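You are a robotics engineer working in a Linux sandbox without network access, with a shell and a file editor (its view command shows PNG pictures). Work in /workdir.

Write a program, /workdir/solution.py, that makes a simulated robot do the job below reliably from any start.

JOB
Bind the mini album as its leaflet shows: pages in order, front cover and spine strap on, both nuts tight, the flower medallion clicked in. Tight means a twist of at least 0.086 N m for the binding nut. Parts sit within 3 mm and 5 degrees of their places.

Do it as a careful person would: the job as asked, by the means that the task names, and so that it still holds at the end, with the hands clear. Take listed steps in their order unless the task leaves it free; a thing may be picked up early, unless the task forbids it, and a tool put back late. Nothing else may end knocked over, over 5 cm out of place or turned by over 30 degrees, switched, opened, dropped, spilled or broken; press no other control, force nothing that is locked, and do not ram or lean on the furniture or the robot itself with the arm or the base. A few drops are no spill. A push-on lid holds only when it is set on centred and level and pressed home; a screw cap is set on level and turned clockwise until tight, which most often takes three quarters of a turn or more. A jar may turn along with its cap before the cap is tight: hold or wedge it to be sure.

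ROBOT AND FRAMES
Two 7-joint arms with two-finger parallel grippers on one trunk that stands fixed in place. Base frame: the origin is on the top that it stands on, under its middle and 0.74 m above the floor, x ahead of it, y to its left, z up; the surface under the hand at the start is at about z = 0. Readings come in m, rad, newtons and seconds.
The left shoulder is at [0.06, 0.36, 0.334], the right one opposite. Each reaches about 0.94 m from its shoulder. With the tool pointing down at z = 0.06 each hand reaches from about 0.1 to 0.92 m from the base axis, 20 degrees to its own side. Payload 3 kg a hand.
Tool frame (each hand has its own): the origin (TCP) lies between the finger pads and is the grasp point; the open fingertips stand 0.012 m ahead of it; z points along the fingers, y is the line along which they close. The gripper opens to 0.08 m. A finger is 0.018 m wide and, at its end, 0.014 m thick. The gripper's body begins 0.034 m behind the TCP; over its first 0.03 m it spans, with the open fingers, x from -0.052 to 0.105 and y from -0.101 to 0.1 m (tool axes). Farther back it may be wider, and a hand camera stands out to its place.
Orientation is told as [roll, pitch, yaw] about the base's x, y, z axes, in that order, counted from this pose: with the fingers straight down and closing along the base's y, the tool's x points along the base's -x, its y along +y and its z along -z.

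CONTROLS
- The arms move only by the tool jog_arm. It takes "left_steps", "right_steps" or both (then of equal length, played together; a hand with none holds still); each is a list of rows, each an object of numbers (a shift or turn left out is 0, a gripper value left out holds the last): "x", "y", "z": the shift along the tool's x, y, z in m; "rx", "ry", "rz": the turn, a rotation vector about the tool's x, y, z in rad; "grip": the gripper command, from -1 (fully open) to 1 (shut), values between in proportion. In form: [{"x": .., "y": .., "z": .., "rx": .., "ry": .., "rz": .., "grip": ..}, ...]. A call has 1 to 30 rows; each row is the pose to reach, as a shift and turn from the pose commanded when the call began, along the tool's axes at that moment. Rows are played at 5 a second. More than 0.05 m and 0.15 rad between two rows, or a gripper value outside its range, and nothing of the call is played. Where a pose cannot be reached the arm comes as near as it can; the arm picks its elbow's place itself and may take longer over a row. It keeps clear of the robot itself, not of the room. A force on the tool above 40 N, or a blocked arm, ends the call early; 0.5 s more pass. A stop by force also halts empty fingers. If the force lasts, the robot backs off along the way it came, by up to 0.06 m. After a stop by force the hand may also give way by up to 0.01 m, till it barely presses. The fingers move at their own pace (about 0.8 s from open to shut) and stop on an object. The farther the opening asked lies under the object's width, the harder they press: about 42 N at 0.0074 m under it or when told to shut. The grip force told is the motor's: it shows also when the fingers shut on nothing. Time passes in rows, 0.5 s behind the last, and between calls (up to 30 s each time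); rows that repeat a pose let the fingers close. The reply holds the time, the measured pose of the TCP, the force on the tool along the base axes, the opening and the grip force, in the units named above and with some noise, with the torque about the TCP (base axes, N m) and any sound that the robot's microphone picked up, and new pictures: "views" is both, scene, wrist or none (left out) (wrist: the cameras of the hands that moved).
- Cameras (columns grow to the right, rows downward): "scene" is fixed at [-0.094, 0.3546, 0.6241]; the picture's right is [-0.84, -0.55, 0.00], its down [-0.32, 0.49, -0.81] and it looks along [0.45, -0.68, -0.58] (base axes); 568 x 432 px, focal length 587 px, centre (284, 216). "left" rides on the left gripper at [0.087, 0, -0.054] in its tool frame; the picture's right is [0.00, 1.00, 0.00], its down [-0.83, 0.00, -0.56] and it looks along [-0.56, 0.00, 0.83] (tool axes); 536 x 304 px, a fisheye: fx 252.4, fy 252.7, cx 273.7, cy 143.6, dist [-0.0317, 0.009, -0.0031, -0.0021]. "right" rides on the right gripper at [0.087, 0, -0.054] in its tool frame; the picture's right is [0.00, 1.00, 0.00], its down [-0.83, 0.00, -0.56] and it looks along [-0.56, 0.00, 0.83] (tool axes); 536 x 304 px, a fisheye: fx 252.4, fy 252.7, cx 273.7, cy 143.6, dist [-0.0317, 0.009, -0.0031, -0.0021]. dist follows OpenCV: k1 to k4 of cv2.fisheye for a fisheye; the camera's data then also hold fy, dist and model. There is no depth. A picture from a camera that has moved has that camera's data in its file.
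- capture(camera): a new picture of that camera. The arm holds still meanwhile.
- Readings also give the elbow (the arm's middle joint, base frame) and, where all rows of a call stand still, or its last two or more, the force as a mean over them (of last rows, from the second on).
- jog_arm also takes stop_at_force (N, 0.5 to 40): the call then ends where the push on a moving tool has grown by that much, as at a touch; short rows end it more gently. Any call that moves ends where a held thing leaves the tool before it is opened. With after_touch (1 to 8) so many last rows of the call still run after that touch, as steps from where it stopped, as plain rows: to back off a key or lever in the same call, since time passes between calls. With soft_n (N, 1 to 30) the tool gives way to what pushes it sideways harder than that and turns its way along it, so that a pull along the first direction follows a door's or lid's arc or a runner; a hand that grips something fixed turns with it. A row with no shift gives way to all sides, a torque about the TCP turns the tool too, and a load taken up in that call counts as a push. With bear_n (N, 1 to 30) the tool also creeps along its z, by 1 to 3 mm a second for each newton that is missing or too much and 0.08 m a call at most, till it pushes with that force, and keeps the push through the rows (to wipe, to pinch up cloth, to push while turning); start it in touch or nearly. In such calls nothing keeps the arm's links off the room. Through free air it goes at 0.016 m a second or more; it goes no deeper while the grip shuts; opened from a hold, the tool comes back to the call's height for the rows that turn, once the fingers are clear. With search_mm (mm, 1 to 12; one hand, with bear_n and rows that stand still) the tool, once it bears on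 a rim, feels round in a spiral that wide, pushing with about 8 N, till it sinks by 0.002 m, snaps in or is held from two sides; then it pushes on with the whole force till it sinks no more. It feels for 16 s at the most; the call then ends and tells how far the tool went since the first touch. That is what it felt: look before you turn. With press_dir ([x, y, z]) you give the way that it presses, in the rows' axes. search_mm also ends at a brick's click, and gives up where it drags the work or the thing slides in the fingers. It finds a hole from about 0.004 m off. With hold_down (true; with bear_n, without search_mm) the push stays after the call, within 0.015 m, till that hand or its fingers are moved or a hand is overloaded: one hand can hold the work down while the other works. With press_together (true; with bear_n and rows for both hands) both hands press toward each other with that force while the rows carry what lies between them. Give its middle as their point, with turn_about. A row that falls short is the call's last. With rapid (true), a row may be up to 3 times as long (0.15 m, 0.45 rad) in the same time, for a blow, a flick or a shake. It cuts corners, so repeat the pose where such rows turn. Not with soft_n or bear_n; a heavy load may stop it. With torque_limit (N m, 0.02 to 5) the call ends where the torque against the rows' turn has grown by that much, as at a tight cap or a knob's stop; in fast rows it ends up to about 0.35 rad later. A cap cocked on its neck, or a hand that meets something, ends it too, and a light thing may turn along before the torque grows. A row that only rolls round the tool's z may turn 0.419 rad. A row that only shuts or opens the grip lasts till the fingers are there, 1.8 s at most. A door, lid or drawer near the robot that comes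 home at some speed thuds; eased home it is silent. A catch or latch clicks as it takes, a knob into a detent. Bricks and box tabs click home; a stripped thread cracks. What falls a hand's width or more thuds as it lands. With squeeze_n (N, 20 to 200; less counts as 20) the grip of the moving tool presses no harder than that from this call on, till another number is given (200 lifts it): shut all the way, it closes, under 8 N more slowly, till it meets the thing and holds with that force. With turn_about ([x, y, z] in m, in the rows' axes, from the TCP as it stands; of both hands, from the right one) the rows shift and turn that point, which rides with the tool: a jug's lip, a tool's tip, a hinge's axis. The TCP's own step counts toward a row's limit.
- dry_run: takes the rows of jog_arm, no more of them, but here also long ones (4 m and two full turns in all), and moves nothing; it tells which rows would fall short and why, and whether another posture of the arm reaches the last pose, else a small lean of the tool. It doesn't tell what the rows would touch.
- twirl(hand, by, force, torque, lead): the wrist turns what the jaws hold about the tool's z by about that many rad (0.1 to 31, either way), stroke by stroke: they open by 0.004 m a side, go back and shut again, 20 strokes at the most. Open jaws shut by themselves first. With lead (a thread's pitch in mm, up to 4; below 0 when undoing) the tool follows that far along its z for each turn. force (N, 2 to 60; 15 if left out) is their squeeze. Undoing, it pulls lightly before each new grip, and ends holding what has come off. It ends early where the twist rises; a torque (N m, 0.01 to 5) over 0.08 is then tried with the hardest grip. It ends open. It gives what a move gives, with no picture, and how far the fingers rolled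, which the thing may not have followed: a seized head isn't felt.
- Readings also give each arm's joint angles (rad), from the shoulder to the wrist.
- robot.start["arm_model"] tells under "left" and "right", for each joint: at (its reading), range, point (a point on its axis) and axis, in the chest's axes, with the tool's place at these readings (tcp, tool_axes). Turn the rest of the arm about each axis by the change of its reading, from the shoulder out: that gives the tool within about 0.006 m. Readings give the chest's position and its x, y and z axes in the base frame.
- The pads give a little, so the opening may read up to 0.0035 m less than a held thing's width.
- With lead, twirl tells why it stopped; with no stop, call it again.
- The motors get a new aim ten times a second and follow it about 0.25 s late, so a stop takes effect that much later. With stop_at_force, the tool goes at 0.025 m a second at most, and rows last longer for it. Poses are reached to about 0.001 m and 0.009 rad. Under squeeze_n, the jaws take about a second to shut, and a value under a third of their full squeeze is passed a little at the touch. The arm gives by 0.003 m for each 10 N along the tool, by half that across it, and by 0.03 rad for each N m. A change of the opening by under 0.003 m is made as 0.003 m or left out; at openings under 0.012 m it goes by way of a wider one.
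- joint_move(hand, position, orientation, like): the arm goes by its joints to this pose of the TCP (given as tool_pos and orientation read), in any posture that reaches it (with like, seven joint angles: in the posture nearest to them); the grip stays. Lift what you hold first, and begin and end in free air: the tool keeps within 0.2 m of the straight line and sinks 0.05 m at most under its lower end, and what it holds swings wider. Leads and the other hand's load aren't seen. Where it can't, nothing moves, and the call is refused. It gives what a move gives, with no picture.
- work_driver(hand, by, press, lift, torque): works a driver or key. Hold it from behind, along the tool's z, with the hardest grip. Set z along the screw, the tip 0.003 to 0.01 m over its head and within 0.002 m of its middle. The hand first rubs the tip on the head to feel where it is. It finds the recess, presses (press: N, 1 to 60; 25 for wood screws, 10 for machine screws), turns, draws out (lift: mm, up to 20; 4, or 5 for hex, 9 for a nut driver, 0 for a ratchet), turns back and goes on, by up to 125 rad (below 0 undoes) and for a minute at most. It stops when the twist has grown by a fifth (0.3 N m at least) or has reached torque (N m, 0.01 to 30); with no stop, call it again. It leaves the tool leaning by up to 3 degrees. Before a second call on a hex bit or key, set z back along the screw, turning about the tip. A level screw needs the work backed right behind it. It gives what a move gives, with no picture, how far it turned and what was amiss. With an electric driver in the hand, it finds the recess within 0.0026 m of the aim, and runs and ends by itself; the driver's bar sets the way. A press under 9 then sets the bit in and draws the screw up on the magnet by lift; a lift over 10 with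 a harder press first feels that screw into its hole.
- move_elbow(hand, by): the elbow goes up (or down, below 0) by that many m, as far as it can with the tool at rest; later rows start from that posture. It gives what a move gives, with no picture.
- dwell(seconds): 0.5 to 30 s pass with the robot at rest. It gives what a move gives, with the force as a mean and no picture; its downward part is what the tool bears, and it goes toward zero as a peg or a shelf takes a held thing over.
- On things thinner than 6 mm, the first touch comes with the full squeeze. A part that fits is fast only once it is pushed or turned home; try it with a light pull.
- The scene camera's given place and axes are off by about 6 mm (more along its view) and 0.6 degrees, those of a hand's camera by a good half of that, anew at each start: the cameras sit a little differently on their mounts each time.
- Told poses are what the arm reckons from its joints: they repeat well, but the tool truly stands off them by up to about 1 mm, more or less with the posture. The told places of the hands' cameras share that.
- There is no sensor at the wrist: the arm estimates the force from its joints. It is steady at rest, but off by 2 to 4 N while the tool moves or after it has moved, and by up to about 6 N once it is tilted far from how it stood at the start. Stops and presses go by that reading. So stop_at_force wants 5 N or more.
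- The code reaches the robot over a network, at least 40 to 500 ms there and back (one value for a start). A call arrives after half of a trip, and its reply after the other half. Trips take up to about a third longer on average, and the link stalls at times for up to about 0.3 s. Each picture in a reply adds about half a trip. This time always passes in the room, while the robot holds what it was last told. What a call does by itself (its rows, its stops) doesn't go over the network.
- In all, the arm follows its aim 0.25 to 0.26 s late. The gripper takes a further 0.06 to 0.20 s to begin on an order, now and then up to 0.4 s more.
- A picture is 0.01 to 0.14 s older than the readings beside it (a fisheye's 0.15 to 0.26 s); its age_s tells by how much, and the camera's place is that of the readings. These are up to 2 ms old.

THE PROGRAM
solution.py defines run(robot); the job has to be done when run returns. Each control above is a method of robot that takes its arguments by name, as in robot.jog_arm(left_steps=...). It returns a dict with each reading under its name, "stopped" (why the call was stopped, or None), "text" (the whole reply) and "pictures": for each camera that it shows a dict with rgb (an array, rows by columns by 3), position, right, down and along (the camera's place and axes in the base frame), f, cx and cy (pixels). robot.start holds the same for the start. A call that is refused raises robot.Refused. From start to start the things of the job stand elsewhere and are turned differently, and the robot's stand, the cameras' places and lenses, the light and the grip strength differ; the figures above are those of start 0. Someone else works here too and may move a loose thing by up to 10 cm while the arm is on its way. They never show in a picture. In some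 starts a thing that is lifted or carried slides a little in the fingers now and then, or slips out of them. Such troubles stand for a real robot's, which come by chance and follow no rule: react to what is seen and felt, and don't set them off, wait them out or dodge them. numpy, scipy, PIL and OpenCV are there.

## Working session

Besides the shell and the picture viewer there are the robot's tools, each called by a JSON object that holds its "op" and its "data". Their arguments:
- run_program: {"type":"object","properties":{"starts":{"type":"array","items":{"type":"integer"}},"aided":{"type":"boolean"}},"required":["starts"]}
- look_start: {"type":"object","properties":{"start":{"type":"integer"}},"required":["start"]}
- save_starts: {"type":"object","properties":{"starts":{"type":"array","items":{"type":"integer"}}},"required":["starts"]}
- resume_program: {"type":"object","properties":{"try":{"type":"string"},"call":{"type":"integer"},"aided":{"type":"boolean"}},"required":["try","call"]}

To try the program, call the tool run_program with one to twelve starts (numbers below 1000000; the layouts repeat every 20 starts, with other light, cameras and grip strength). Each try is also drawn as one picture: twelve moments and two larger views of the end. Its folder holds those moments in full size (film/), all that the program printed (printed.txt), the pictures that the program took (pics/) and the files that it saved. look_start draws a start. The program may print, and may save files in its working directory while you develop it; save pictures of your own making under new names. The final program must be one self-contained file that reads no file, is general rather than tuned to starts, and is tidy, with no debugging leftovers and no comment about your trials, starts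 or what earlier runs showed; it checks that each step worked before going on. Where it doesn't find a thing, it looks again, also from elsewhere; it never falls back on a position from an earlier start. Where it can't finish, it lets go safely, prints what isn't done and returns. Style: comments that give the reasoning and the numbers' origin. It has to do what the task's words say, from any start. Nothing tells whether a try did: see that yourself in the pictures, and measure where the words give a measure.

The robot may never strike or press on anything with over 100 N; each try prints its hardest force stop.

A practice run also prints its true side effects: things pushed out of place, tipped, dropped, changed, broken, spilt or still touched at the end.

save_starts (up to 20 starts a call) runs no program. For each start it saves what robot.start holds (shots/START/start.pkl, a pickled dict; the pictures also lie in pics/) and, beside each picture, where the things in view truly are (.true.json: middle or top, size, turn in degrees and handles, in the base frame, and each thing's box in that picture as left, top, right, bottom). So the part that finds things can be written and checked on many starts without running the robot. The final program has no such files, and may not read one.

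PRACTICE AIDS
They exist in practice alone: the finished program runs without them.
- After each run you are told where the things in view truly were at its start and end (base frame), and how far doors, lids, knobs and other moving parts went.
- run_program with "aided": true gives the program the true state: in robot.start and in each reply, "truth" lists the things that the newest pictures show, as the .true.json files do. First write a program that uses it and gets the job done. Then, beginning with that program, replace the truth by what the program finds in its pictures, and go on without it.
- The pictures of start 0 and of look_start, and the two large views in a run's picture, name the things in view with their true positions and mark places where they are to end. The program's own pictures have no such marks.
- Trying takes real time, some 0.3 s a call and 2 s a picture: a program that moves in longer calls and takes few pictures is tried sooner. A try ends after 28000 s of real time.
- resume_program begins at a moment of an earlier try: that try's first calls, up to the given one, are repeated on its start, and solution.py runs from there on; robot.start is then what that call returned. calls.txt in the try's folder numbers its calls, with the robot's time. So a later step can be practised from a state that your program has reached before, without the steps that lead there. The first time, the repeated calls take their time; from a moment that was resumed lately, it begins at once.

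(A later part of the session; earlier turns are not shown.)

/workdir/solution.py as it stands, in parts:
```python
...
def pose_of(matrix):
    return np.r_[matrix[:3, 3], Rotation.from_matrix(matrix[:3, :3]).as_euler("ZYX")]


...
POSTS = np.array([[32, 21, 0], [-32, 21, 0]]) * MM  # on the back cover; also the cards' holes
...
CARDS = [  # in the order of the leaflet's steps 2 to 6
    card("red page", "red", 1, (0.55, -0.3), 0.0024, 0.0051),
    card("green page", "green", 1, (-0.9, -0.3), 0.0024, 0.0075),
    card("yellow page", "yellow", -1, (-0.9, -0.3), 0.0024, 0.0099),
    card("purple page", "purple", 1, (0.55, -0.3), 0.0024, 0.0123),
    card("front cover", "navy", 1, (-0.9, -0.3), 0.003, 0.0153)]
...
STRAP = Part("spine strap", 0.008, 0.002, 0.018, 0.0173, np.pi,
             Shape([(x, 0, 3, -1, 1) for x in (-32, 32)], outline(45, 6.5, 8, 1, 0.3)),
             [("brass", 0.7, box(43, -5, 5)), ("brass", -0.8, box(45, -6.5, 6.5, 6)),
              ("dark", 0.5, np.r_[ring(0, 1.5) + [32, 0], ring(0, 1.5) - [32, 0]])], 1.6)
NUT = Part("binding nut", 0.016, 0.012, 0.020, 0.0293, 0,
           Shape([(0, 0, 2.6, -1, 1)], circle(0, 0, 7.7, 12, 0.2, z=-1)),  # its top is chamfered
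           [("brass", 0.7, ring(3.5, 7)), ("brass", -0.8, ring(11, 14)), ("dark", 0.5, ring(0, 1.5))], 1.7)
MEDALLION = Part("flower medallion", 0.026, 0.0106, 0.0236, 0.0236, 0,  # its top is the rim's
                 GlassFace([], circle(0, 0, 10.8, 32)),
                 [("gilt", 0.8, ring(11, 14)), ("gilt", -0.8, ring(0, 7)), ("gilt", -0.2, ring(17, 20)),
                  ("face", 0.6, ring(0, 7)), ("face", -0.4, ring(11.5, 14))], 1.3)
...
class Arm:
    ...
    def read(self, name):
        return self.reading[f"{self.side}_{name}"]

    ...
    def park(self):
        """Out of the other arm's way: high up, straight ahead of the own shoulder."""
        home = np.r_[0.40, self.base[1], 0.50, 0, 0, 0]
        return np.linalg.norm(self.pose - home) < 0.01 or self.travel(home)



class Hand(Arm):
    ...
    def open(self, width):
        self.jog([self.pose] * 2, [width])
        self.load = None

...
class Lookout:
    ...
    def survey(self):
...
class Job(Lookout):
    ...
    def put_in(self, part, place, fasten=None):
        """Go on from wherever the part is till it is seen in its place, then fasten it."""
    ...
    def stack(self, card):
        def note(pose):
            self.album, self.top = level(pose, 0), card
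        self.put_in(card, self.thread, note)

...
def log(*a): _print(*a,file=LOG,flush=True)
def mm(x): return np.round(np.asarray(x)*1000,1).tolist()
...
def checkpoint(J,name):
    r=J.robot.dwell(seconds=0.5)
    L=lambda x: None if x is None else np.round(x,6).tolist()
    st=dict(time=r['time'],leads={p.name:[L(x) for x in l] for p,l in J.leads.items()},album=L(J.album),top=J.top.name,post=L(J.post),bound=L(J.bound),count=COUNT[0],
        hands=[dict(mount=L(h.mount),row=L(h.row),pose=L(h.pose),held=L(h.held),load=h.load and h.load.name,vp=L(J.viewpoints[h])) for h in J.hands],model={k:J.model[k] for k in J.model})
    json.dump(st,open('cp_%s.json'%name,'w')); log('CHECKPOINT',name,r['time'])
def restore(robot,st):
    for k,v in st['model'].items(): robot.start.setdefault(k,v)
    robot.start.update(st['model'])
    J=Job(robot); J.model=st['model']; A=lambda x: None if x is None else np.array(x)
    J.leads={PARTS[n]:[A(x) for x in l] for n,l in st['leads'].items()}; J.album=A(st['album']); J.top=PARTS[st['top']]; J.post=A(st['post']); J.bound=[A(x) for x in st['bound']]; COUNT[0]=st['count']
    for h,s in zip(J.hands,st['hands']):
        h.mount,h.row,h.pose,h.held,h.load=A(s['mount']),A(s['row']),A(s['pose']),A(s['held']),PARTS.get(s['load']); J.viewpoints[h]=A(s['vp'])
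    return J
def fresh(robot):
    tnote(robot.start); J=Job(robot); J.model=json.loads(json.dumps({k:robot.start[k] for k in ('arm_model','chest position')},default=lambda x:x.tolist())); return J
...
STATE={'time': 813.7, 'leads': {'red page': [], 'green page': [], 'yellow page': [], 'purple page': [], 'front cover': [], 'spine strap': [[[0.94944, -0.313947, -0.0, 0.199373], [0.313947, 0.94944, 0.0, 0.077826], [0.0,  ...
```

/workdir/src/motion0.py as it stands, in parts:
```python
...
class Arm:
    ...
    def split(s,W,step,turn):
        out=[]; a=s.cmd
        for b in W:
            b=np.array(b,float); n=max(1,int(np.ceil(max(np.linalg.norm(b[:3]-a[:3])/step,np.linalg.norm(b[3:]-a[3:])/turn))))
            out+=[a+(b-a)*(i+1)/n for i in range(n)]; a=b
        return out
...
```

```bash
cd /workdir && cat s/y_debug.py s/z_1.py s/z_2.py mk.sh res.py t23.py; cat lay.py | head -60
```

```text
# ---- debugging only
import pickle, json, time, os
LOG=open('log.txt','w')
_print=print
def log(*a): _print(*a,file=LOG,flush=True)
def mm(x): return np.round(np.asarray(x)*1000,1).tolist()
TRUTH={}; COUNT=[0]
def tnote(rep):
    seen={}
    for t in rep.get('truth') or []: seen.setdefault(t['name'],[]).append(t)
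    TRUTH.update(seen)
def tshow(*names): return [(n[:12],t['centre'],t['yaw']+90,t['tilt']) for n in names for t in TRUTH.get(n,[])]
def _look(self):
    self.reading=self.robot.dwell(seconds=0.5)
    rep=self.robot.capture(camera=self.side); tnote(rep); COUNT[0]+=1
    pickle.dump(dict(pic=rep['pictures'][self.side],truth=rep.get('truth'),cmd=self.pose,side=self.side,meas=self.measured(),mount=self.mount,held=self.held,load=self.load and self.load.name),open('v%03d.pkl'%COUNT[0],'wb'))
    log('  v%03d'%COUNT[0],'t%.0f'%self.reading['time'],self.side,mm(self.measured()),'q3 %.2f'%self.read('joint angles')[2],'open',self.read('opening'),'F',self.read('contact_force'),'Mz',self.read('moment')[2],'g',self.read('finger_force'))
    return View(rep['pictures'][self.side],self.measured(),self.mount)
Hand.look=_look
def spy(cls,name,show):
    f=getattr(cls,name)
    def g(self,*a,**k):
        r=f(self,*a,**k); log(name,*show(self,r,*a)); return r
    setattr(cls,name,g)
spy(Hand,'calibrate',lambda s,r,a:(mm(s.mount),{p.name[:3]:len(v) for p,v in a.items()}))
spy(Hand,'see_load',lambda s,r,*a:(s.load.name,'held',mm(pose_of(s.held)),'at',mm(pose_of(r)),'share %.2f'%SHARE[0],near(s.load,r)))
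spy(Lookout,'see_album',lambda s,r,*a:(mm(pose_of(s.album)[[0,1,3]]),'share %.2f'%SHARE[0],near(BACK,s.album)))
SHARE=[0]
_bf=Shape.best_fit
def bf(self,*a):
    r=_bf(self,*a); SHARE[0]=r[1]; return r
Shape.best_fit=bf
def near(part,pose):
    ts=[t for n in TRUTH for t in TRUTH[n] if part.name.split()[-1] in n and (part.name.split()[-1]!='cover' or part.name in n) and 'board' not in n]
    if not ts or pose is None: return ''
    t=min(ts,key=lambda t:gap(t['centre'],pose[:2,3])); return 'T',mm(t['centre']),round(wrap(np.radians(t['yaw']+90))*1000),t['tilt'],mm(t['foot_top_z'])
spy(Lookout,'measure',lambda s,r,h,p,*l:(p.name,r is not None and mm(pose_of(r)),near(p,r)))
spy(Shape,'triangulate',lambda s,r,*a:(mm(pose_of(r[0])),r[1]))
spy(Lookout,'sight',lambda s,r,v,p,l:(p.name,r is not None and mm(pose_of(r))))
def print(*a): _print(*a); log('PRINT',*a)
PARTS={p.name:p for p in [BACK,STRAP,NUT,MEDALLION]+CARDS}
def checkpoint(J,name):
    r=J.robot.dwell(seconds=0.5)
    L=lambda x: None if x is None else np.round(x,6).tolist()
    st=dict(time=r['time'],leads={p.name:[L(x) for x in l] for p,l in J.leads.items()},album=L(J.album),top=J.top.name,post=L(J.post),bound=L(J.bound),run_down=J.run_down,count=COUNT[0],
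        hands=[dict(mount=L(h.mount),row=L(h.row),pose=L(h.pose),held=L(h.held),load=h.load and h.load.name,vp=L(J.viewpoints[h])) for h in J.hands],model={k:J.model[k] for k in J.model})
    json.dump(st,open('cp_%s.json'%name,'w')); log('CHECKPOINT',name,r['time'])
def restore(robot,st):
    for k,v in st['model'].items(): robot.start.setdefault(k,v)
    robot.start.update(st['model'])
    J=Job(robot); J.model=st['model']; A=lambda x: None if x is None else np.array(x)
    J.leads={PARTS[n]:[A(x) for x in l] for n,l in st['leads'].items()}; J.album=A(st['album']); J.top=PARTS[st['top']]; J.post=A(st['post']); J.bound=[A(x) for x in st['bound']]; COUNT[0]=st['count']; J.run_down=st.get('run_down',0)
    for h,s in zip(J.hands,st['hands']):
        h.mount,h.row,h.pose,h.held,h.load=A(s['mount']),A(s['row']),A(s['pose']),A(s['held']),PARTS.get(s['load']); J.viewpoints[h]=A(s['vp'])
    return J
def fresh(robot):
    tnote(robot.start); J=Job(robot); J.model=json.loads(json.dumps({k:robot.start[k] for k in ('arm_model','chest position')},default=lambda x:x.tolist())); return J
_jog=Arm.jog
def jog(self,poses,grips=None,**o):
    r=_jog(self,poses,grips,**o)
    extra=[l for l in self.reading['text'].split('\n') if not l.startswith(('left','right','chest','time','stops'))]
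    extra=[l for l in extra if not l.startswith('stopped')]
    if not r or extra: log('  JOG',r,(self.reading['stopped'] or '')[11:70],mm(poses[-1]),mm(self.measured()),self.read('contact_force'),extra)
    return r
Arm.jog=jog
def scene(robot,*names):
    tnote(robot.capture(camera='scene')); return [(t['centre'],t['yaw']) for n in names for t in TRUTH.get(n,[])]

def nutinfo():
    a=TRUTH['album back cover'][0]; return a['yaw'],[((t['yaw']-a['yaw'])%360,t['centre'][2]) for t in TRUTH.get('binding nut',[]) if gap(t['centre'],a['centre'])<.05]
spy(Job,'see_swing',lambda s,r,v:('%.2f'%r,'turns %.2f'%(s.run_down/2/np.pi))+(('T %.2f'%wrap(np.radians(nutinfo()[0]+90)-pose_of(s.album)[3]),nutinfo()[1]) if TRUTH else ()))

def strokes(J,n):
    robot=J.robot
    hand,mid=J.upright(NUT,J.album,SECTOR)
    J.find_album(hand,mid[3]); hand,mid=J.upright(NUT,J.album,SECTOR)
    J.go(hand,at_height(mid,CARRY_Z),.024)
    mid=hand.approach(at_height(mid,TURN_Z),.015,.006,0)
    P=lambda turn,down=0: mid+[0,0,-down,turn,0,0]
    hand.jog([P(SECTOR/2),P(SECTOR)])
    for i in range(n):
        press=.006
        hand.jog([P(SECTOR),P(SECTOR,press)]+[P(t,press) for t in np.linspace(SECTOR,-SECTOR,5)[1:]]+[P(-SECTOR,press)]*2,[0],squeeze_n=200)
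        a=(mm(hand.measured()[2]),hand.read('opening'),hand.read('contact_force')[2],hand.read('moment')[2],hand.read('finger_force'))
        hand.jog([P(-SECTOR)]*3,[None,.024]); b=(hand.read('contact_force')[2],hand.read('moment')[2])
        hand.jog([P(t) for t in np.linspace(-SECTOR,SECTOR,4)[1:]])
        if i%2 or n<5:
            tnote(robot.capture(camera=hand.side)); t=min(TRUTH['binding nut'],key=lambda t:gap(t['centre'],mid)); c=(TRUTH['album back cover'][0]['yaw'],t['yaw'],t['centre'][2])
        else: c=''
        log('S',a,b,c)
    hand.jog([P(SECTOR/2),P(0)]); hand.rise()
def run(robot):
    J=fresh(robot); t=time.time(); J.survey(); log('cpu',time.time()-t)
    for p,l in J.leads.items(): log(p.name,[mm(pose_of(x)[:4]) for x in l])
    checkpoint(J,'survey')
    for part in CARDS:
        J.stack(part); checkpoint(J,part.name.split()[0])
    J.put_in(STRAP,J.thread); checkpoint(J,'strap')
    for i in (0,1):
        J.post=POSTS[i]
        J.put_in(NUT,J.start_nut); checkpoint(J,'nut%d'%i)
        for n in (10,10,10,10,4): strokes(J,n); checkpoint(J,'n%d_%d'%(i,COUNT[0]))
        J.bound.append(J.post)
    checkpoint(J,'screwed')
    J.put_in(MEDALLION,J.start_medallion,J.click); checkpoint(J,'medallion')

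def strokes(J,n):
    robot=J.robot
    hand,mid=J.upright(NUT,J.album,SECTOR)
    J.find_album(hand,mid[3]); hand,mid=J.upright(NUT,J.album,SECTOR)
    J.go(hand,at_height(mid,CARRY_Z),.024)
    mid=hand.approach(at_height(mid,TURN_Z),.015,.006,0)
    P=lambda turn,down=0: mid+[0,0,-down,turn,0,0]
    hand.jog([P(SECTOR/2),P(SECTOR)])
    for i in range(n):
        press=.006
        hand.jog([P(SECTOR),P(SECTOR,press)]+[P(t,press) for t in np.linspace(SECTOR,-SECTOR,5)[1:]]+[P(-SECTOR,press)]*2,[0],squeeze_n=200)
        a=(mm(hand.measured()[2]),hand.read('opening'),hand.read('contact_force')[2],hand.read('moment')[2],hand.read('finger_force'))
        hand.jog([P(-SECTOR)]*3,[None,.024]); b=(hand.read('contact_force')[2],hand.read('moment')[2])
        hand.jog([P(t) for t in np.linspace(-SECTOR,SECTOR,4)[1:]])
        if i%2 or n<5:
            tnote(robot.capture(camera=hand.side)); t=min(TRUTH['binding nut'],key=lambda t:gap(t['centre'],mid)); c=(TRUTH['album back cover'][0]['yaw'],t['yaw'],t['centre'][2])
        else: c=''
        log('S',a,b,c)
    hand.jog([P(SECTOR/2),P(0)]); hand.rise()

def run(robot):
    J=restore(robot,STATE)
    strokes(J,7)
    hand,mid=J.upright(NUT,J.album,SECTOR)
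    J.find_album(hand,mid[3]); hand,mid=J.upright(NUT,J.album,SECTOR)
    J.go(hand,at_height(mid,CARRY_Z),.024)
    mid=hand.approach(at_height(mid,TURN_Z),.015,.006,0)
    checkpoint(J,'near')
    P=lambda turn,down=0: mid+[0,0,-down,turn,0,0]
    def T():
        tnote(robot.capture(camera=hand.side)); t=min(TRUTH['binding nut'],key=lambda t:gap(t['centre'],mid)); a=TRUTH['album back cover'][0]['yaw']
        return a,(t['yaw']-a)%360
    a0=T()[0]
    for press in (0,0,.002,.0035,.005,.0065,.008,.0095,.011,.0065,0):
        a,r=T(); off=np.radians(a-a0)
        hand.move(P(off+.4)); hand.jog([hand.pose]*2,[0],squeeze_n=200)
        hand.move(P(off+.4,press),step=.003); f0=hand.read('contact_force')[2]; z0=hand.measured()[2]
        M=[];F=[];Z=[];mids=[]
        for k in range(1,25):
            hand.jog([P(off+.4-k*.03,press)]*2); M.append(hand.read('moment')[2]); F.append(hand.read('contact_force')[2]); Z.append(hand.measured()[2])
            if k%6==0: mids.append(T())
        log('P',press,(a,r),'F0',f0,mm(z0),mids,'M',np.round(np.reshape(M,(4,6)).mean(1),3),'F',np.round(np.reshape(F,(4,6)).mean(1),1),'z',mm(Z[5::6]))
        log('   M',M)
        end=hand.pose.copy(); end[2]=hand.measured()[2]
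        up=at_height(hand.pose,end[2]+.0003); hand.move(up,step=.003)
        back=np.radians(a0-mids[-1][0]); M=[]
        if abs(back)>.03:
            for k in range(1,9): hand.jog([up+[0,0,0,back*k/8,0,0]]*2); M.append(hand.read('moment')[2])
            log('   back',np.round(np.mean(M),3),hand.read('contact_force')[2],T())
        hand.jog([hand.pose]*2,[.024]); hand.move(at_height(hand.pose,mid[2]))
    hand.move(P(0)); hand.rise()
#!/bin/bash
cd /workdir
cat s/[a-h]_*.py s/y_debug.py $1 > solution.py
cat >> solution.py <<'X'

_run=run
def run(robot):
    import traceback
    try: _run(robot)
    except Exception: log(traceback.format_exc()); _print('FAILED',traceback.format_exc()[-300:])
X
"""res.py RUN CHECKPOINT zscript : builds solution.py with the state embedded; prints the call to resume at"""
import sys,glob,json,subprocess,re
d=sorted(glob.glob('/workdir/runs/%s*'%sys.argv[1]))[0]
st=json.load(open(f'{d}/cp_{sys.argv[2]}.json'))
subprocess.run(['./mk.sh',sys.argv[3]])
open('/workdir/solution.py','a').write('\nSTATE=%r\n'%st)
L=[l for l in open(d+'/calls.txt') if 'dwell' in l]
def t(l): return float(l.split()[1])
print(d.split('/')[-1],st['time'],min(L,key=lambda l:abs(t(l)-st['time'])))
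from dev import *
import types
def layout(s):
    T=truth(s)
    for d in RUNS:
        if int(d.split('start')[-1])%20==s and os.path.exists(d+'/T.json'):
            T=T+[t for l in json.load(open(d+'/T.json')).values() for t in l]
    def g(n):
        o=[]
        for t in T:
            if t['name']==n and all(gap(t['centre'],q['centre'])>.01 for q in o): o.append(t)
        return o
    f=lambda t,z: frame([*t['centre'][:2],z,np.radians(t['yaw']+90)])
    F=f(g('album front cover')[0],.019)
    P={CARDS[i]:[F@frame([0,k*.088,0])] for i,k in ((0,-2),(1,2),(2,-1),(3,1),(4,0))}
    P[STRAP]=[f(g('spine strap')[0],.018)]; P[NUT]=[f(t,.02) for t in g('binding nut')]; P[MEDALLION]=[f(g('flower medallion')[0],.0236)]
    J=Job(types.SimpleNamespace(start=load(s))); J.leads=P; J.album=f(g('album back cover')[0],0)
    for h in J.hands: h.row=P[CARDS[1]][0]
    return J
if __name__=='__main__':
  for s in range(20):
    J=layout(s); o='L%2d'%s
    for part in CARDS+[STRAP,NUT,MEDALLION]:
        for i,p in enumerate(J.leads[part]):
            J.post=POSTS[i]; r=J.option(part,p,J.album)
            o+=' %s:%s'%(part.name[:3],'----' if r is None else r[0].side[0]+('%.0f/%.1f'%tuple(pose_of(p@r[1])[3:5]*[57.3,1])).replace('/0.0','').replace('/-0.0',''))
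    for post in POSTS:
        J.post=post
        try: h,p=J.upright(NUT,J.album,NUT_TURNS); o+=' S:%s%.0f'%(h.side[0],p[3]*57.3)
        except Trouble: o+=' S:----'
    try: h,p=J.upright(MEDALLION,J.album); o+=' C:%s%.0f'%(h.side[0],p[3]*57.3)
    except Trouble: o+=' C:----'
    print(o)
from tools import *
for s in range(20):
    T=truth(s); o=f'L{s:2d}'
    def g(n): return [t for t in T if t['name']==n]
    for n,k in (('album back cover','B'),('album front cover','F'),('binding nut','N'),('spine strap','S'),('flower medallion','M')):
        seen=[]
        for t in g(n):
            c=t['centre']
            if any(np.hypot(c[0]-q[0],c[1]-q[1])<.004 for q in seen): continue
            seen.append(c)
            o+=f" {k}({c[0]:.3f},{c[1]:.3f}"+(f",{(t['yaw']+90+180)%360-180:.0f})" if k in 'BFS' else ')')
    print(o)
```

View /workdir/start0/pics/000_scene.png

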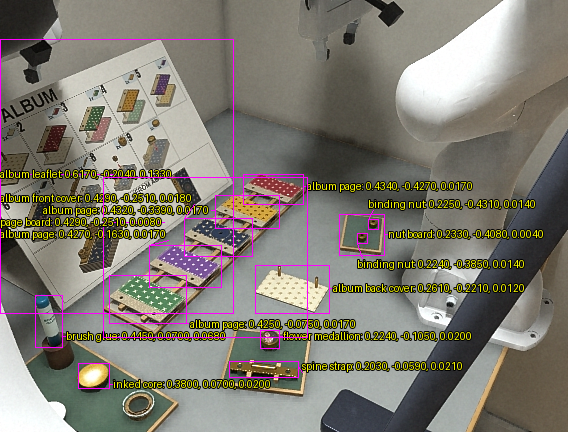

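```bash
cd /workdir && cat > s/z_1.py <<'E'

def run(robot):
    J=fresh(robot); t=time.time(); J.survey(); log('cpu',time.time()-t)
    for p,l in J.leads.items(): log(p.name,[mm(pose_of(x)[:4]) for x in l])
    checkpoint(J,'survey')
    for part in CARDS:
        J.stack(part); checkpoint(J,part.name.split()[0])
    J.put_in(STRAP,J.thread); checkpoint(J,'strap')
    for i in (0,1):
        J.post=POSTS[i]
        J.put_in(NUT,J.start_nut,J.screw); checkpoint(J,'nut%d'%i)
    J.put_in(MEDALLION,J.start_medallion,J.click); checkpoint(J,'medallion')
E
cat > s/z_2.py <<'E'

def run(robot):
    J=restore(robot,STATE)
    for i in (0,1):
        J.post=POSTS[i]
        J.put_in(NUT,J.start_nut,J.screw); checkpoint(J,'nut%d'%i)
    J.put_in(MEDALLION,J.start_medallion,J.click); checkpoint(J,'medallion')
    for h in J.hands: h.park()
E
python res.py 033 strap s/z_2.py; python -c "import ast;ast.parse(open('solution.py').read())"; python t23.py
```

```text
033_start18 527.3 324 527.3 s dwell

L 0 red:r2/-0.2 gre:l2 yel:l2 pur:l2 fro:l2 spi:l25 bin:l-143/-0.2 bin:l37/0.6 flo:l-5 S:---- S:l7 C:l7
L 1 red:l2 gre:l2 yel:l2 pur:l2 fro:l2 spi:l7 bin:l-97/-0.2 bin:l-105/-0.3 flo:l7 S:l-12 S:l-12 C:l-12
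L 2 red:l0 gre:l0 yel:l0 pur:l0 fro:l0 spi:l21 bin:l-46/-0.2 bin:l-76/-0.2 flo:l6 S:l-4 S:l-184 C:l-4
L 3 red:l0 gre:l0 yel:l0 pur:l0 fro:l0 spi:l-7 bin:l4 bin:l4 flo:l-7 S:l-24 S:l-24 C:l-24
L 4 red:l3 gre:l3 yel:l3 pur:l3 fro:l3 spi:l28 bin:l1 bin:l1 flo:l-2 S:l-167 S:l-167 C:l13
L 5 red:l2 gre:l2 yel:l2 pur:l2 fro:l2 spi:r-3 bin:l-36/-0.2 bin:l-50/-0.2 flo:l-3 S:l-12 S:l-12 C:l-12
L 6 red:l2 gre:l2 yel:l2 pur:l2 fro:l2 spi:l-10 bin:l-84/-0.2 bin:l-114/-0.2 flo:l5 S:l-151 S:l-151 C:l29
L 7 red:l-2 gre:l-2 yel:l-2 pur:l-2 fro:l-2 spi:l-36 bin:l-105/-0.2 bin:l-93/-0.2 flo:l-6 S:l-2 S:l-2 C:l-2
L 8 red:l3 gre:l3 yel:l3 pur:l3 fro:l3 spi:r-3 bin:l-61/-0.2 bin:l-95/-0.2 flo:l-3 S:l8 S:l-172 C:l8
L 9 red:r-2 gre:r-2 yel:r-2 pur:r-2 fro:r-2 spi:r-26 bin:l3 bin:l-110/-0.2 flo:l4 S:l-107 S:l-107 C:l-107
L10 red:l0 gre:l0 yel:l0 pur:l0 fro:l0 spi:l21 bin:l-104/-0.2 bin:l-119/-0.2 flo:l6 S:l2 S:l2 C:l2
L11 red:l-1 gre:l-1 yel:l-1 pur:l-1 fro:l-1 spi:r8 bin:l-102/-0.2 bin:l-116/-0.2 flo:l-7 S:l-25 S:l-25 C:l-25
L12 red:l-1 gre:l-1 yel:l-1 pur:l-1 fro:l-1 spi:l160/-0.2 bin:l-89/-0.2 bin:l-93/-0.2 flo:l85/-0.2 S:l-108 S:l-108 C:l-108
L13 red:l2 gre:l2 yel:l2 pur:l2 fro:l2 spi:r-26 bin:l-38/-0.2 bin:---- flo:l4 S:l-162 S:l-162 C:l18
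L14 red:---- gre:---- yel:---- pur:---- fro:---- spi:---- bin:r3/0.5 bin:r-14/-0.2 flo:l-3/-0.2 S:---- S:---- C:----
L15 red:l0 gre:l0 yel:l0 pur:l0 fro:l0 spi:l4 bin:l-101/-0.2 bin:l-126/-0.2 flo:l5 S:l-5 S:l-5 C:l-5
L16 red:l4 gre:l4 yel:l4 pur:l4 fro:l4 spi:l4 bin:l6 bin:l6 flo:l3 S:l-9 S:l-9 C:l-9
L17 red:l3 gre:l3 yel:l3 pur:l3 fro:l3 spi:l-14 bin:l3 bin:l3 flo:l1 S:l1 S:l1 C:l1
L18 red:l-1 gre:l-1 yel:l-1 pur:l-1 fro:l-1 spi:l17 bin:l7 bin:l-98/-0.2 flo:l2 S:l8 S:l-172 C:l8
L19 red:l-4 gre:l-4 yel:l-4 pur:l-4 fro:l-4 spi:r-20 bin:l-49/-0.2 bin:---- flo:l85/-0.2 S:l-170 S:l-170 C:l10
```

{"op": "resume_program", "data": {"try": "033_start18", "call": 324, "aided": true}}

```text
start 18: the program ran to its end; ended at 1298 s after 452 calls; force stops 0; side effects: none; picture: runs/035_start18/film.png
truly, at the start (base frame, m): album back cover middle [0.232, -0.115, 0.012], turned -82.0 degrees; album page middle [0.357, -0.249, 0.017], turned -91.0 degrees; album page middle [0.366, 0.103, 0.017], turned -91.0 degrees; album page middle [0.359, -0.161, 0.017], turned -91.0 degrees; album page middle [0.363, 0.015, 0.017], turned -91.0 degrees; album front cover middle [0.361, -0.073, 0.018], turned -91.0 degrees; spine strap middle [0.182, 0.072, 0.021], turned -73.0 degrees; binding nut middle [0.203, -0.205, 0.014], turned 97.0 degrees; binding nut middle [0.21, -0.254, 0.014], turned 97.0 degrees; flower medallion middle [0.197, 0.025, 0.02], turned -73.0 degrees; album leaflet middle [0.546, -0.056, 0.133], turned -90.0 degrees; brush glue middle [0.395, 0.22, 0.068], turned -90.0 degrees; navy card back middle [0.402, 0.29, 0.019], turned -90.0 degrees; inked core middle [0.33, 0.22, 0.02], turned -90.0 degrees; right layer board middle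 [0.325, 0.255, 0.022], turned -90.0 degrees; page board middle [0.361, -0.073, 0.008], turned -91.0 degrees
truly, at the end (base frame, m): album back cover middle [0.222, -0.103, 0.012], turned -107.0 degrees; album page middle [0.223, -0.103, 0.004], turned -106.0 degrees; album page middle [0.222, -0.103, 0.007], turned -106.0 degrees; album page middle [0.223, -0.103, 0.009], turned -106.0 degrees; album page middle [0.222, -0.103, 0.012], turned -106.0 degrees; album front cover middle [0.222, -0.103, 0.014], turned -106.0 degrees; spine strap middle [0.228, -0.083, 0.02], turned -106.0 degrees; binding nut middle [0.259, -0.092, 0.023], turned 58.0 degrees; binding nut middle [0.198, -0.074, 0.023], turned 85.0 degrees; flower medallion middle [0.22, -0.111, 0.02], turned -147.0 degrees; brush glue middle [0.395, 0.22, 0.068], turned -90.0 degrees
Trying again: the nut is not tight yet
```

```bash
cd /workdir && cut -c1-230 runs/035_start18/log.txt | grep -v "^  v" | head -150
```

```text
sight binding nut [202.6, -204.1, 20.0, -0.0, -0.0, 0.0]
sight binding nut [202.6, -203.9, 20.0, -0.0, -0.0, -0.0]
triangulate [202.8, -204.1, 19.7, -0.0, -0.0, -0.0] 1.0
measure binding nut [202.6, -204.1, 20.0, 0.0, -0.0, 0.0] ('T', [203.0, -205.0, 14.0], -3019, 0, [8.0, 20.0])
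see_load binding nut held [-0.9, 0.5, -4.0, -2.0, -4.0, -5.0] at [202.6, -203.5, 20.0, 0.0, -0.0, 0.0] share 1.00 ('T', [203.0, -204.0, 14.0], -3002, 0, [8.0, 20.0])
see_album [231.9, -116.1, 145.9] share 0.78 ('T', [231.0, -116.0, 12.0], 157, 0, [0.0, 24.0])
see_load binding nut held [-0.9, 0.5, -4.1, -2.0, -4.0, -5.0] at [249.2, -117.8, 61.6, -121.0, -7.0, -7.0] share 1.00 ('T', [250.0, -118.0, 55.0], -3124, 1, [49.0, 61.0])
see_load binding nut held [-0.9, 0.5, -4.2, -2.0, -4.0, -5.0] at [260.2, -91.1, 52.6, -121.0, -0.0, -3.0] share 1.00 ('T', [261.0, -92.0, 47.0], -3124, 0, [41.0, 52.0])
see_load binding nut held [-0.9, 0.5, -4.7, -2.0, -4.0, -5.0] at [260.6, -91.1, 33.9, -112.0, -1.0, -1.0] share 1.00 ('T', [261.0, -91.0, 28.0], -3002, 0, [22.0, 34.0])
sight binding nut [260.4, -91.1, 34.0, -112.0, -0.0, -0.0]
sight binding nut [259.9, -90.8, 34.0, -112.0, -0.0, -0.0]
triangulate [260.3, -91.0, 33.8, -112.0, -0.0, -0.0] 0.9230769230769231
measure binding nut [260.5, -91.1, 33.8, -112.0, -0.0, -0.0] ('T', [261.0, -91.0, 28.0], -3002, 0, [23.0, 34.0])
see_album [232.0, -116.7, 160.0] share 0.75 ('T', [232.0, -117.0, 12.0], 157, 0, [0.0, 24.0])
see_swing 0.02 turns 0.16 T -0.00 [(121.0, 0.028)]
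see_swing -0.02 turns 0.32 T -0.06 [(66.0, 0.028)]
see_swing -0.06 turns 0.48 T -0.09 [(10.0, 0.028)]
see_swing -0.07 turns 0.64 T -0.11 [(314.0, 0.028)]
see_swing -0.11 turns 0.80 T -0.14 [(257.0, 0.027)]
see_swing -0.14 turns 0.95 T -0.14 [(199.0, 0.027)]
see_swing -0.15 turns 1.11 T -0.14 [(140.0, 0.027)]
see_swing -0.19 turns 1.27 T -0.18 [(84.0, 0.027)]
see_swing -0.19 turns 1.43 T -0.19 [(28.0, 0.027)]
see_swing -0.16 turns 1.59 T -0.19 [(331.0, 0.027)]
see_swing -0.20 turns 1.75 T -0.23 [(275.0, 0.027)]
see_swing -0.25 turns 1.91 T -0.25 [(218.0, 0.026)]
see_swing -0.27 turns 2.07 T -0.26 [(162.0, 0.026)]
see_swing -0.27 turns 2.23 T -0.26 [(106.0, 0.026)]
see_swing -0.26 turns 2.39 T -0.28 [(49.0, 0.026)]
see_swing -0.31 turns 2.55 T -0.30 [(352.0, 0.026)]
see_swing -0.32 turns 2.71 T -0.32 [(296.0, 0.026)]
see_swing -0.31 turns 2.86 T -0.32 [(238.0, 0.026)]
see_swing -0.33 turns 3.02 T -0.33 [(182.0, 0.026)]
see_swing -0.33 turns 3.18 T -0.33 [(126.0, 0.026)]
see_swing -0.34 turns 3.34 T -0.35 [(70.0, 0.025)]
see_swing -0.34 turns 3.50 T -0.35 [(14.0, 0.025)]
see_swing -0.33 turns 3.66 T -0.37 [(318.0, 0.025)]
see_swing -0.36 turns 3.82 T -0.39 [(261.0, 0.025)]
see_swing -0.43 turns 3.98 T -0.42 [(204.0, 0.025)]
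PRINT Trying again: the nut is not tight yet
sight binding nut [258.0, -89.7, 33.8, -112.0, 0.0, 0.0]
sight binding nut [258.3, -88.2, 33.8, -112.0, 0.0, -0.0]
triangulate [260.8, -90.0, 30.6, -112.0, -0.0, -0.0] 1.0
measure binding nut [260.7, -90.0, 30.6, -112.0, -0.0, 0.0] ('T', [261.0, -90.0, 25.0], -3002, 0, [19.0, 31.0])
see_album [224.6, -101.5, -263.9] share 0.78 ('T', [225.0, -102.0, 12.0], -262, 0, [0.0, 24.0])
see_swing 0.03 turns 4.14 T 0.00 [(146.0, 0.025)]
see_swing -0.01 turns 4.30 T -0.02 [(89.0, 0.025)]
see_swing -0.01 turns 4.46 T -0.02 [(33.0, 0.025)]
see_swing -0.01 turns 4.62 T -0.02 [(336.0, 0.024)]
see_swing -0.02 turns 4.77 T -0.02 [(281.0, 0.024)]
see_swing -0.01 turns 4.93 T -0.02 [(224.0, 0.024)]
see_swing -0.03 turns 5.09 T -0.02 [(167.0, 0.024)]
see_swing -0.01 turns 5.25 T -0.02 [(110.0, 0.024)]
see_swing -0.01 turns 5.41 T -0.02 [(52.0, 0.024)]
see_swing -0.02 turns 5.57 T -0.03 [(355.0, 0.024)]
see_swing -0.03 turns 5.67 T -0.03 [(321.0, 0.024)]
see_swing -0.03 turns 5.76 T -0.03 [(288.0, 0.023)]
see_swing -0.06 turns 5.86 T -0.05 [(254.0, 0.024)]
see_swing -0.05 turns 5.95 T -0.03 [(219.0, 0.024)]
see_swing -0.08 turns 6.05 T -0.05 [(185.0, 0.023)]
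see_swing -0.31 turns 6.14 T -0.28 [(164.0, 0.023)]
see_swing -0.28 turns 6.24 T -0.26 [(164.0, 0.023)]
see_swing -0.28 turns 6.33 T -0.26 [(164.0, 0.023)]
CHECKPOINT nut0 883.6
sight binding nut [209.7, -253.7, 20.0, -0.0, 0.0, -0.0]
sight binding nut [210.0, -253.8, 20.0, -0.0, 0.0, -0.0]
triangulate [209.7, -254.3, 19.6, 0.0, 0.0, -0.0] 0.9230769230769231
measure binding nut [209.7, -253.7, 20.0, 0.0, 0.0, -0.0] ('T', [210.0, -254.0, 14.0], -3019, 0, [8.0, 20.0])
see_load binding nut held [-1.8, 0.6, -4.7, 1571.0, 2.9, 253.0] at [210.6, -253.0, 20.0, 0.0, 0.0, -0.0] share 1.00 ('T', [210.0, -254.0, 14.0], -3002, 0, [8.0, 20.0])
see_album [225.3, -102.0, -248.3] share 0.78 ('T', [225.0, -102.0, 12.0], -244, 0, [0.0, 24.0])
see_load binding nut held [-1.8, 0.5, -4.8, 1571.0, 2.9, 253.0] at [224.6, -119.7, 60.8, -5.0, 0.9, 251.0] share 1.00 ('T', [225.0, -119.0, 54.0], -3002, 14, [47.0, 62.0])
see_load binding nut held [-1.8, 0.5, -4.7, 1571.0, 2.9, 253.0] at [199.2, -73.3, 53.2, 7.0, 0.0, -0.0] share 1.00 ('T', [199.0, -75.0, 47.0], -3002, 0, [41.0, 53.0])
  JOG False row 6 (left hand): the force on the tool changed by as much [199.2, -75.1, 37.0, -1554.2, -253.0, 3.0] [198.5, -75.6, 39.4, -1556.0, -253.0, 2.0] [0.0, 0.6, 2.8] []
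see_load binding nut held [-2.0, 0.5, -5.3, 1571.0, 2.9, 253.0] at [199.1, -75.0, 33.7, 14.7, 1.0, 0.0] share 1.00 ('T', [199.0, -74.0, 28.0], -2688, 0, [22.0, 34.0])
sight binding nut [198.9, -74.1, 34.0, 14.7, -0.0, -0.0]
sight binding nut [198.9, -74.0, 34.0, 14.7, -0.0, -0.0]
triangulate [198.9, -74.1, 33.9, 14.7, -0.0, -0.0] 0.9230769230769231
measure binding nut [198.9, -74.1, 33.9, 14.7, -0.0, -0.0] ('T', [199.0, -74.0, 28.0], -2688, 0, [22.0, 34.0])
see_album [224.7, -102.6, -243.8] share 0.75 ('T', [225.0, -103.0, 12.0], -262, 0, [0.0, 24.0])
see_swing 0.04 turns 0.16 T -0.02 [(165.0, 0.023), (165.0, 0.028)]
see_swing 0.04 turns 0.32 T -0.00 [(164.0, 0.023), (107.0, 0.028)]
see_swing 0.06 turns 0.48 T -0.00 [(164.0, 0.023), (49.0, 0.028)]
see_swing 0.06 turns 0.64 T -0.00 [(164.0, 0.023), (352.0, 0.028)]
see_swing 0.03 turns 0.80 T -0.00 [(164.0, 0.023), (294.0, 0.028)]
see_swing 0.02 turns 0.95 T -0.00 [(164.0, 0.023), (237.0, 0.027)]
see_swing 0.04 turns 1.11 T -0.00 [(164.0, 0.023), (179.0, 0.027)]
see_swing 0.02 turns 1.27 T -0.02 [(165.0, 0.023), (122.0, 0.027)]
see_swing 0.04 turns 1.43 T -0.02 [(165.0, 0.023), (65.0, 0.027)]
see_swing 0.04 turns 1.59 T -0.02 [(165.0, 0.023), (8.0, 0.027)]
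see_swing 0.03 turns 1.75 T -0.00 [(164.0, 0.023), (310.0, 0.027)]
see_swing 0.05 turns 1.91 T -0.00 [(164.0, 0.023), (254.0, 0.027)]
see_swing 0.05 turns 2.07 T -0.00 [(165.0, 0.023), (198.0, 0.027)]
see_swing -0.02 turns 2.23 T 0.02 [(164.0, 0.023), (140.0, 0.026)]
see_swing 0.07 turns 2.39 T 0.02 [(164.0, 0.023), (82.0, 0.026)]
see_swing 0.07 turns 2.55 T 0.02 [(164.0, 0.023), (23.0, 0.026)]
see_swing 0.06 turns 2.71 T 0.02 [(164.0, 0.023), (325.0, 0.026)]
see_swing 0.04 turns 2.86 T -0.00 [(165.0, 0.023), (268.0, 0.026)]
see_swing 0.04 turns 3.02 T -0.00 [(164.0, 0.023), (211.0, 0.026)]
see_swing 0.04 turns 3.18 T -0.00 [(164.0, 0.023), (153.0, 0.026)]
see_swing 0.05 turns 3.34 T -0.00 [(164.0, 0.023), (95.0, 0.026)]
see_swing -0.01 turns 3.50 T -0.00 [(164.0, 0.023), (38.0, 0.025)]
see_swing 0.03 turns 3.66 T -0.00 [(164.0, 0.023), (342.0, 0.025)]
see_swing 0.05 turns 3.82 T -0.00 [(164.0, 0.023), (285.0, 0.025)]
see_swing 0.06 turns 3.98 T -0.00 [(164.0, 0.023), (228.0, 0.025)]
see_swing -0.02 turns 4.14 T -0.00 [(164.0, 0.023), (171.0, 0.025)]
see_swing 0.07 turns 4.30 T -0.00 [(164.0, 0.023), (113.0, 0.025)]
see_swing 0.07 turns 4.46 T -0.00 [(164.0, 0.023), (56.0, 0.025)]
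see_swing 0.06 turns 4.62 T -0.00 [(164.0, 0.023), (358.0, 0.025)]
see_swing 0.06 turns 4.77 T -0.00 [(164.0, 0.023), (301.0, 0.024)]
see_swing 0.05 turns 4.93 T -0.00 [(164.0, 0.023), (243.0, 0.024)]
see_swing 0.06 turns 5.09 T -0.00 [(164.0, 0.023), (186.0, 0.024)]
see_swing 0.03 turns 5.25 T -0.00 [(164.0, 0.023), (129.0, 0.024)]
see_swing 0.05 turns 5.41 T -0.00 [(164.0, 0.023), (73.0, 0.024)]
see_swing 0.06 turns 5.57 T -0.00 [(164.0, 0.023), (16.0, 0.024)]
see_swing 0.02 turns 5.67 T -0.00 [(165.0, 0.023), (342.0, 0.024)]
see_swing 0.05 turns 5.76 T -0.00 [(164.0, 0.023), (307.0, 0.024)]
see_swing 0.04 turns 5.86 T -0.00 [(164.0, 0.023), (272.0, 0.024)]
see_swing 0.05 turns 5.95 T -0.00 [(164.0, 0.023), (238.0, 0.023)]
see_swing 0.07 turns 6.05 T -0.00 [(165.0, 0.023), (213.0, 0.023)]
see_swing -0.26 turns 6.14 T -0.33 [(165.0, 0.023), (205.0, 0.023)]
see_swing -0.40 turns 6.24 T -0.44 [(164.0, 0.023), (204.0, 0.023)]
see_swing -0.15 turns 6.33 T -0.19 [(164.0, 0.023), (192.0, 0.023)]
CHECKPOINT nut1 1221.1
sight flower medallion [196.4, 25.3, 23.6, 0.2, 23.8, 1.3]
sight flower medallion [196.5, 24.9, 23.6, 0.2, 24.0, 19.8]
triangulate [196.0, 25.3, 24.0, 0.2, 31.3, 18.0] 0.84375
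measure flower medallion [196.4, 25.3, 23.6, 0.2, 0.0, 0.0] ('T', [196.0, 25.0, 20.0], 297, 0, [13.0, 27.0])
see_load flower medallion held [0.1, 0.6, -6.4, 260.2, -3.9, -1.0] at [196.8, 26.2, 23.6, 0.2, 0.0, 0.0] share 1.00 ('T', [196.0, 26.0, 20.0], 297, 1, [13.0, 27.0])
see_album [222.0, -103.7, -280.3] share 0.78 ('T', [222.0, -104.0, 12.0], -297, 0, [0.0, 24.0])
see_load flower medallion held [0.1, 0.6, -6.6, 260.2, -3.9, -1.0] at [226.2, -122.1, 58.6, -1287.8, -5.3, -3.5] share 1.00 ('T', [226.0, -122.0, 55.0], -995, 1, [48.0, 62.0])
see_load flower medallion held [0.1, 0.6, -6.6, 260.2, -3.9, -1.0] at [220.3, -110.9, 42.4, -1320.8, -5.8, -1.5] share 1.00 ('T', [220.0, -110.0, 39.0], -1030, 1, [32.0, 46.0])
see_load flower medallion held [0.1, 0.6, -6.8, 260.2, -3.9, -1.0] at [220.0, -111.1, 24.3, -1329.8, 0.8, -7.0] share 1.00 ('T', [220.0, -110.0, 21.0], -1030, 1, [14.0, 28.0])
sight flower medallion [219.8, -110.6, 24.6, -1330.0, 5.9, -31.7]
sight flower medallion [219.5, -110.8, 24.6, -1330.2, 16.0, -18.3]
triangulate [219.4, -110.6, 24.9, -1330.2, 12.3, -31.1] 1.0
measure flower medallion [220.6, -110.6, 23.6, -1330.2, 0.0, -0.0] ('T', [220.0, -111.0, 21.0], -995, 0, [14.0, 28.0])
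  JOG False row 18 (left hand): the force on the tool changed by as muc [220.5, -110.9, 23.4, -278.8, 0.0, 0.0] [220.7, -111.0, 38.5, -281.0, 0.0, 0.0] [0.5, 1.2, 3.6] ['heard: snap']
CHECKPOINT medallion 1293.0
```

View /workdir/runs/035_start18/film.png

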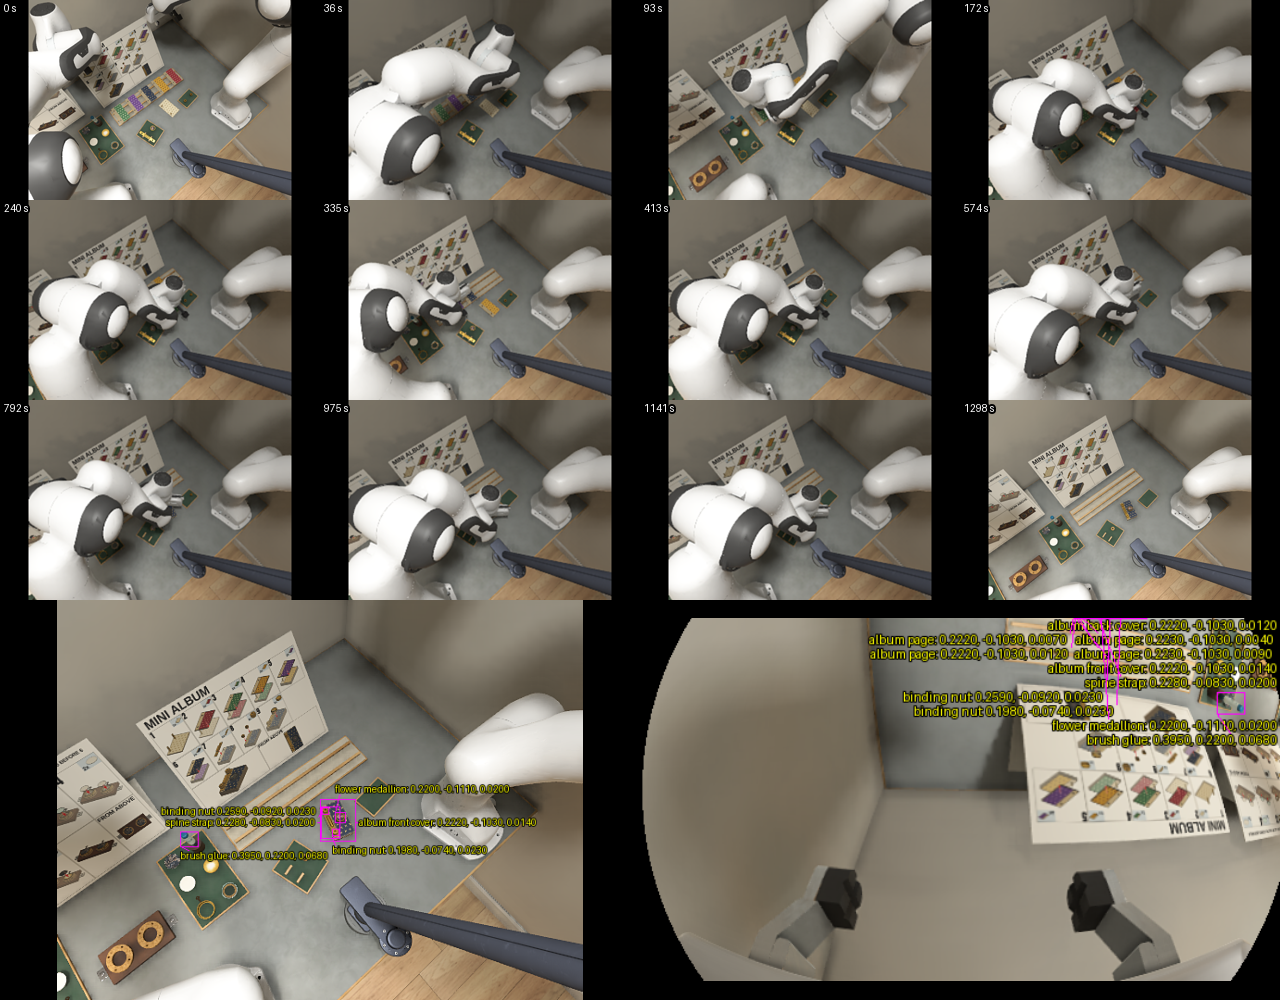

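```bash
cd /workdir && ls -l --time-style=full-iso runs/035_start18 | awk '{print $6,$7,$9}' | sort | sed -n '1,6p;$p'; ls -l --time-style=full-iso solution.py; for d in runs/03[0-5]*; do echo $d $(stat -c %y $d | cut -c1-19) $(tail -1 $d/calls.txt); done
```

```text
  
1970-01-01 00:00:00.000000000 calls.txt
1970-01-01 00:00:00.000000000 film.png
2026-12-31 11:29:02.814178213 solution.py
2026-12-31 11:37:46.351391116 v059.pkl
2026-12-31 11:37:49.125544370 v060.pkl
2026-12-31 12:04:57.420599760 film
-rw-r--r-- 1 agent agent 70371 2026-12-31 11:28:41.833441576 +0000 solution.py
runs/030_start30 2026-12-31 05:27:47 141 229.1 s capture
runs/031_start30 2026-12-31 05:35:33 456 611.6 s jog_arm
runs/032_start16 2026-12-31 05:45:49 214 305.9 s jog_arm
runs/033_start18 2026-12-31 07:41:01 584 919.4 s jog_arm
runs/034_start18 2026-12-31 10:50:53 1051 1439.7 s jog_arm
runs/035_start18 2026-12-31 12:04:57 776 1298.2 s jog_arm
```

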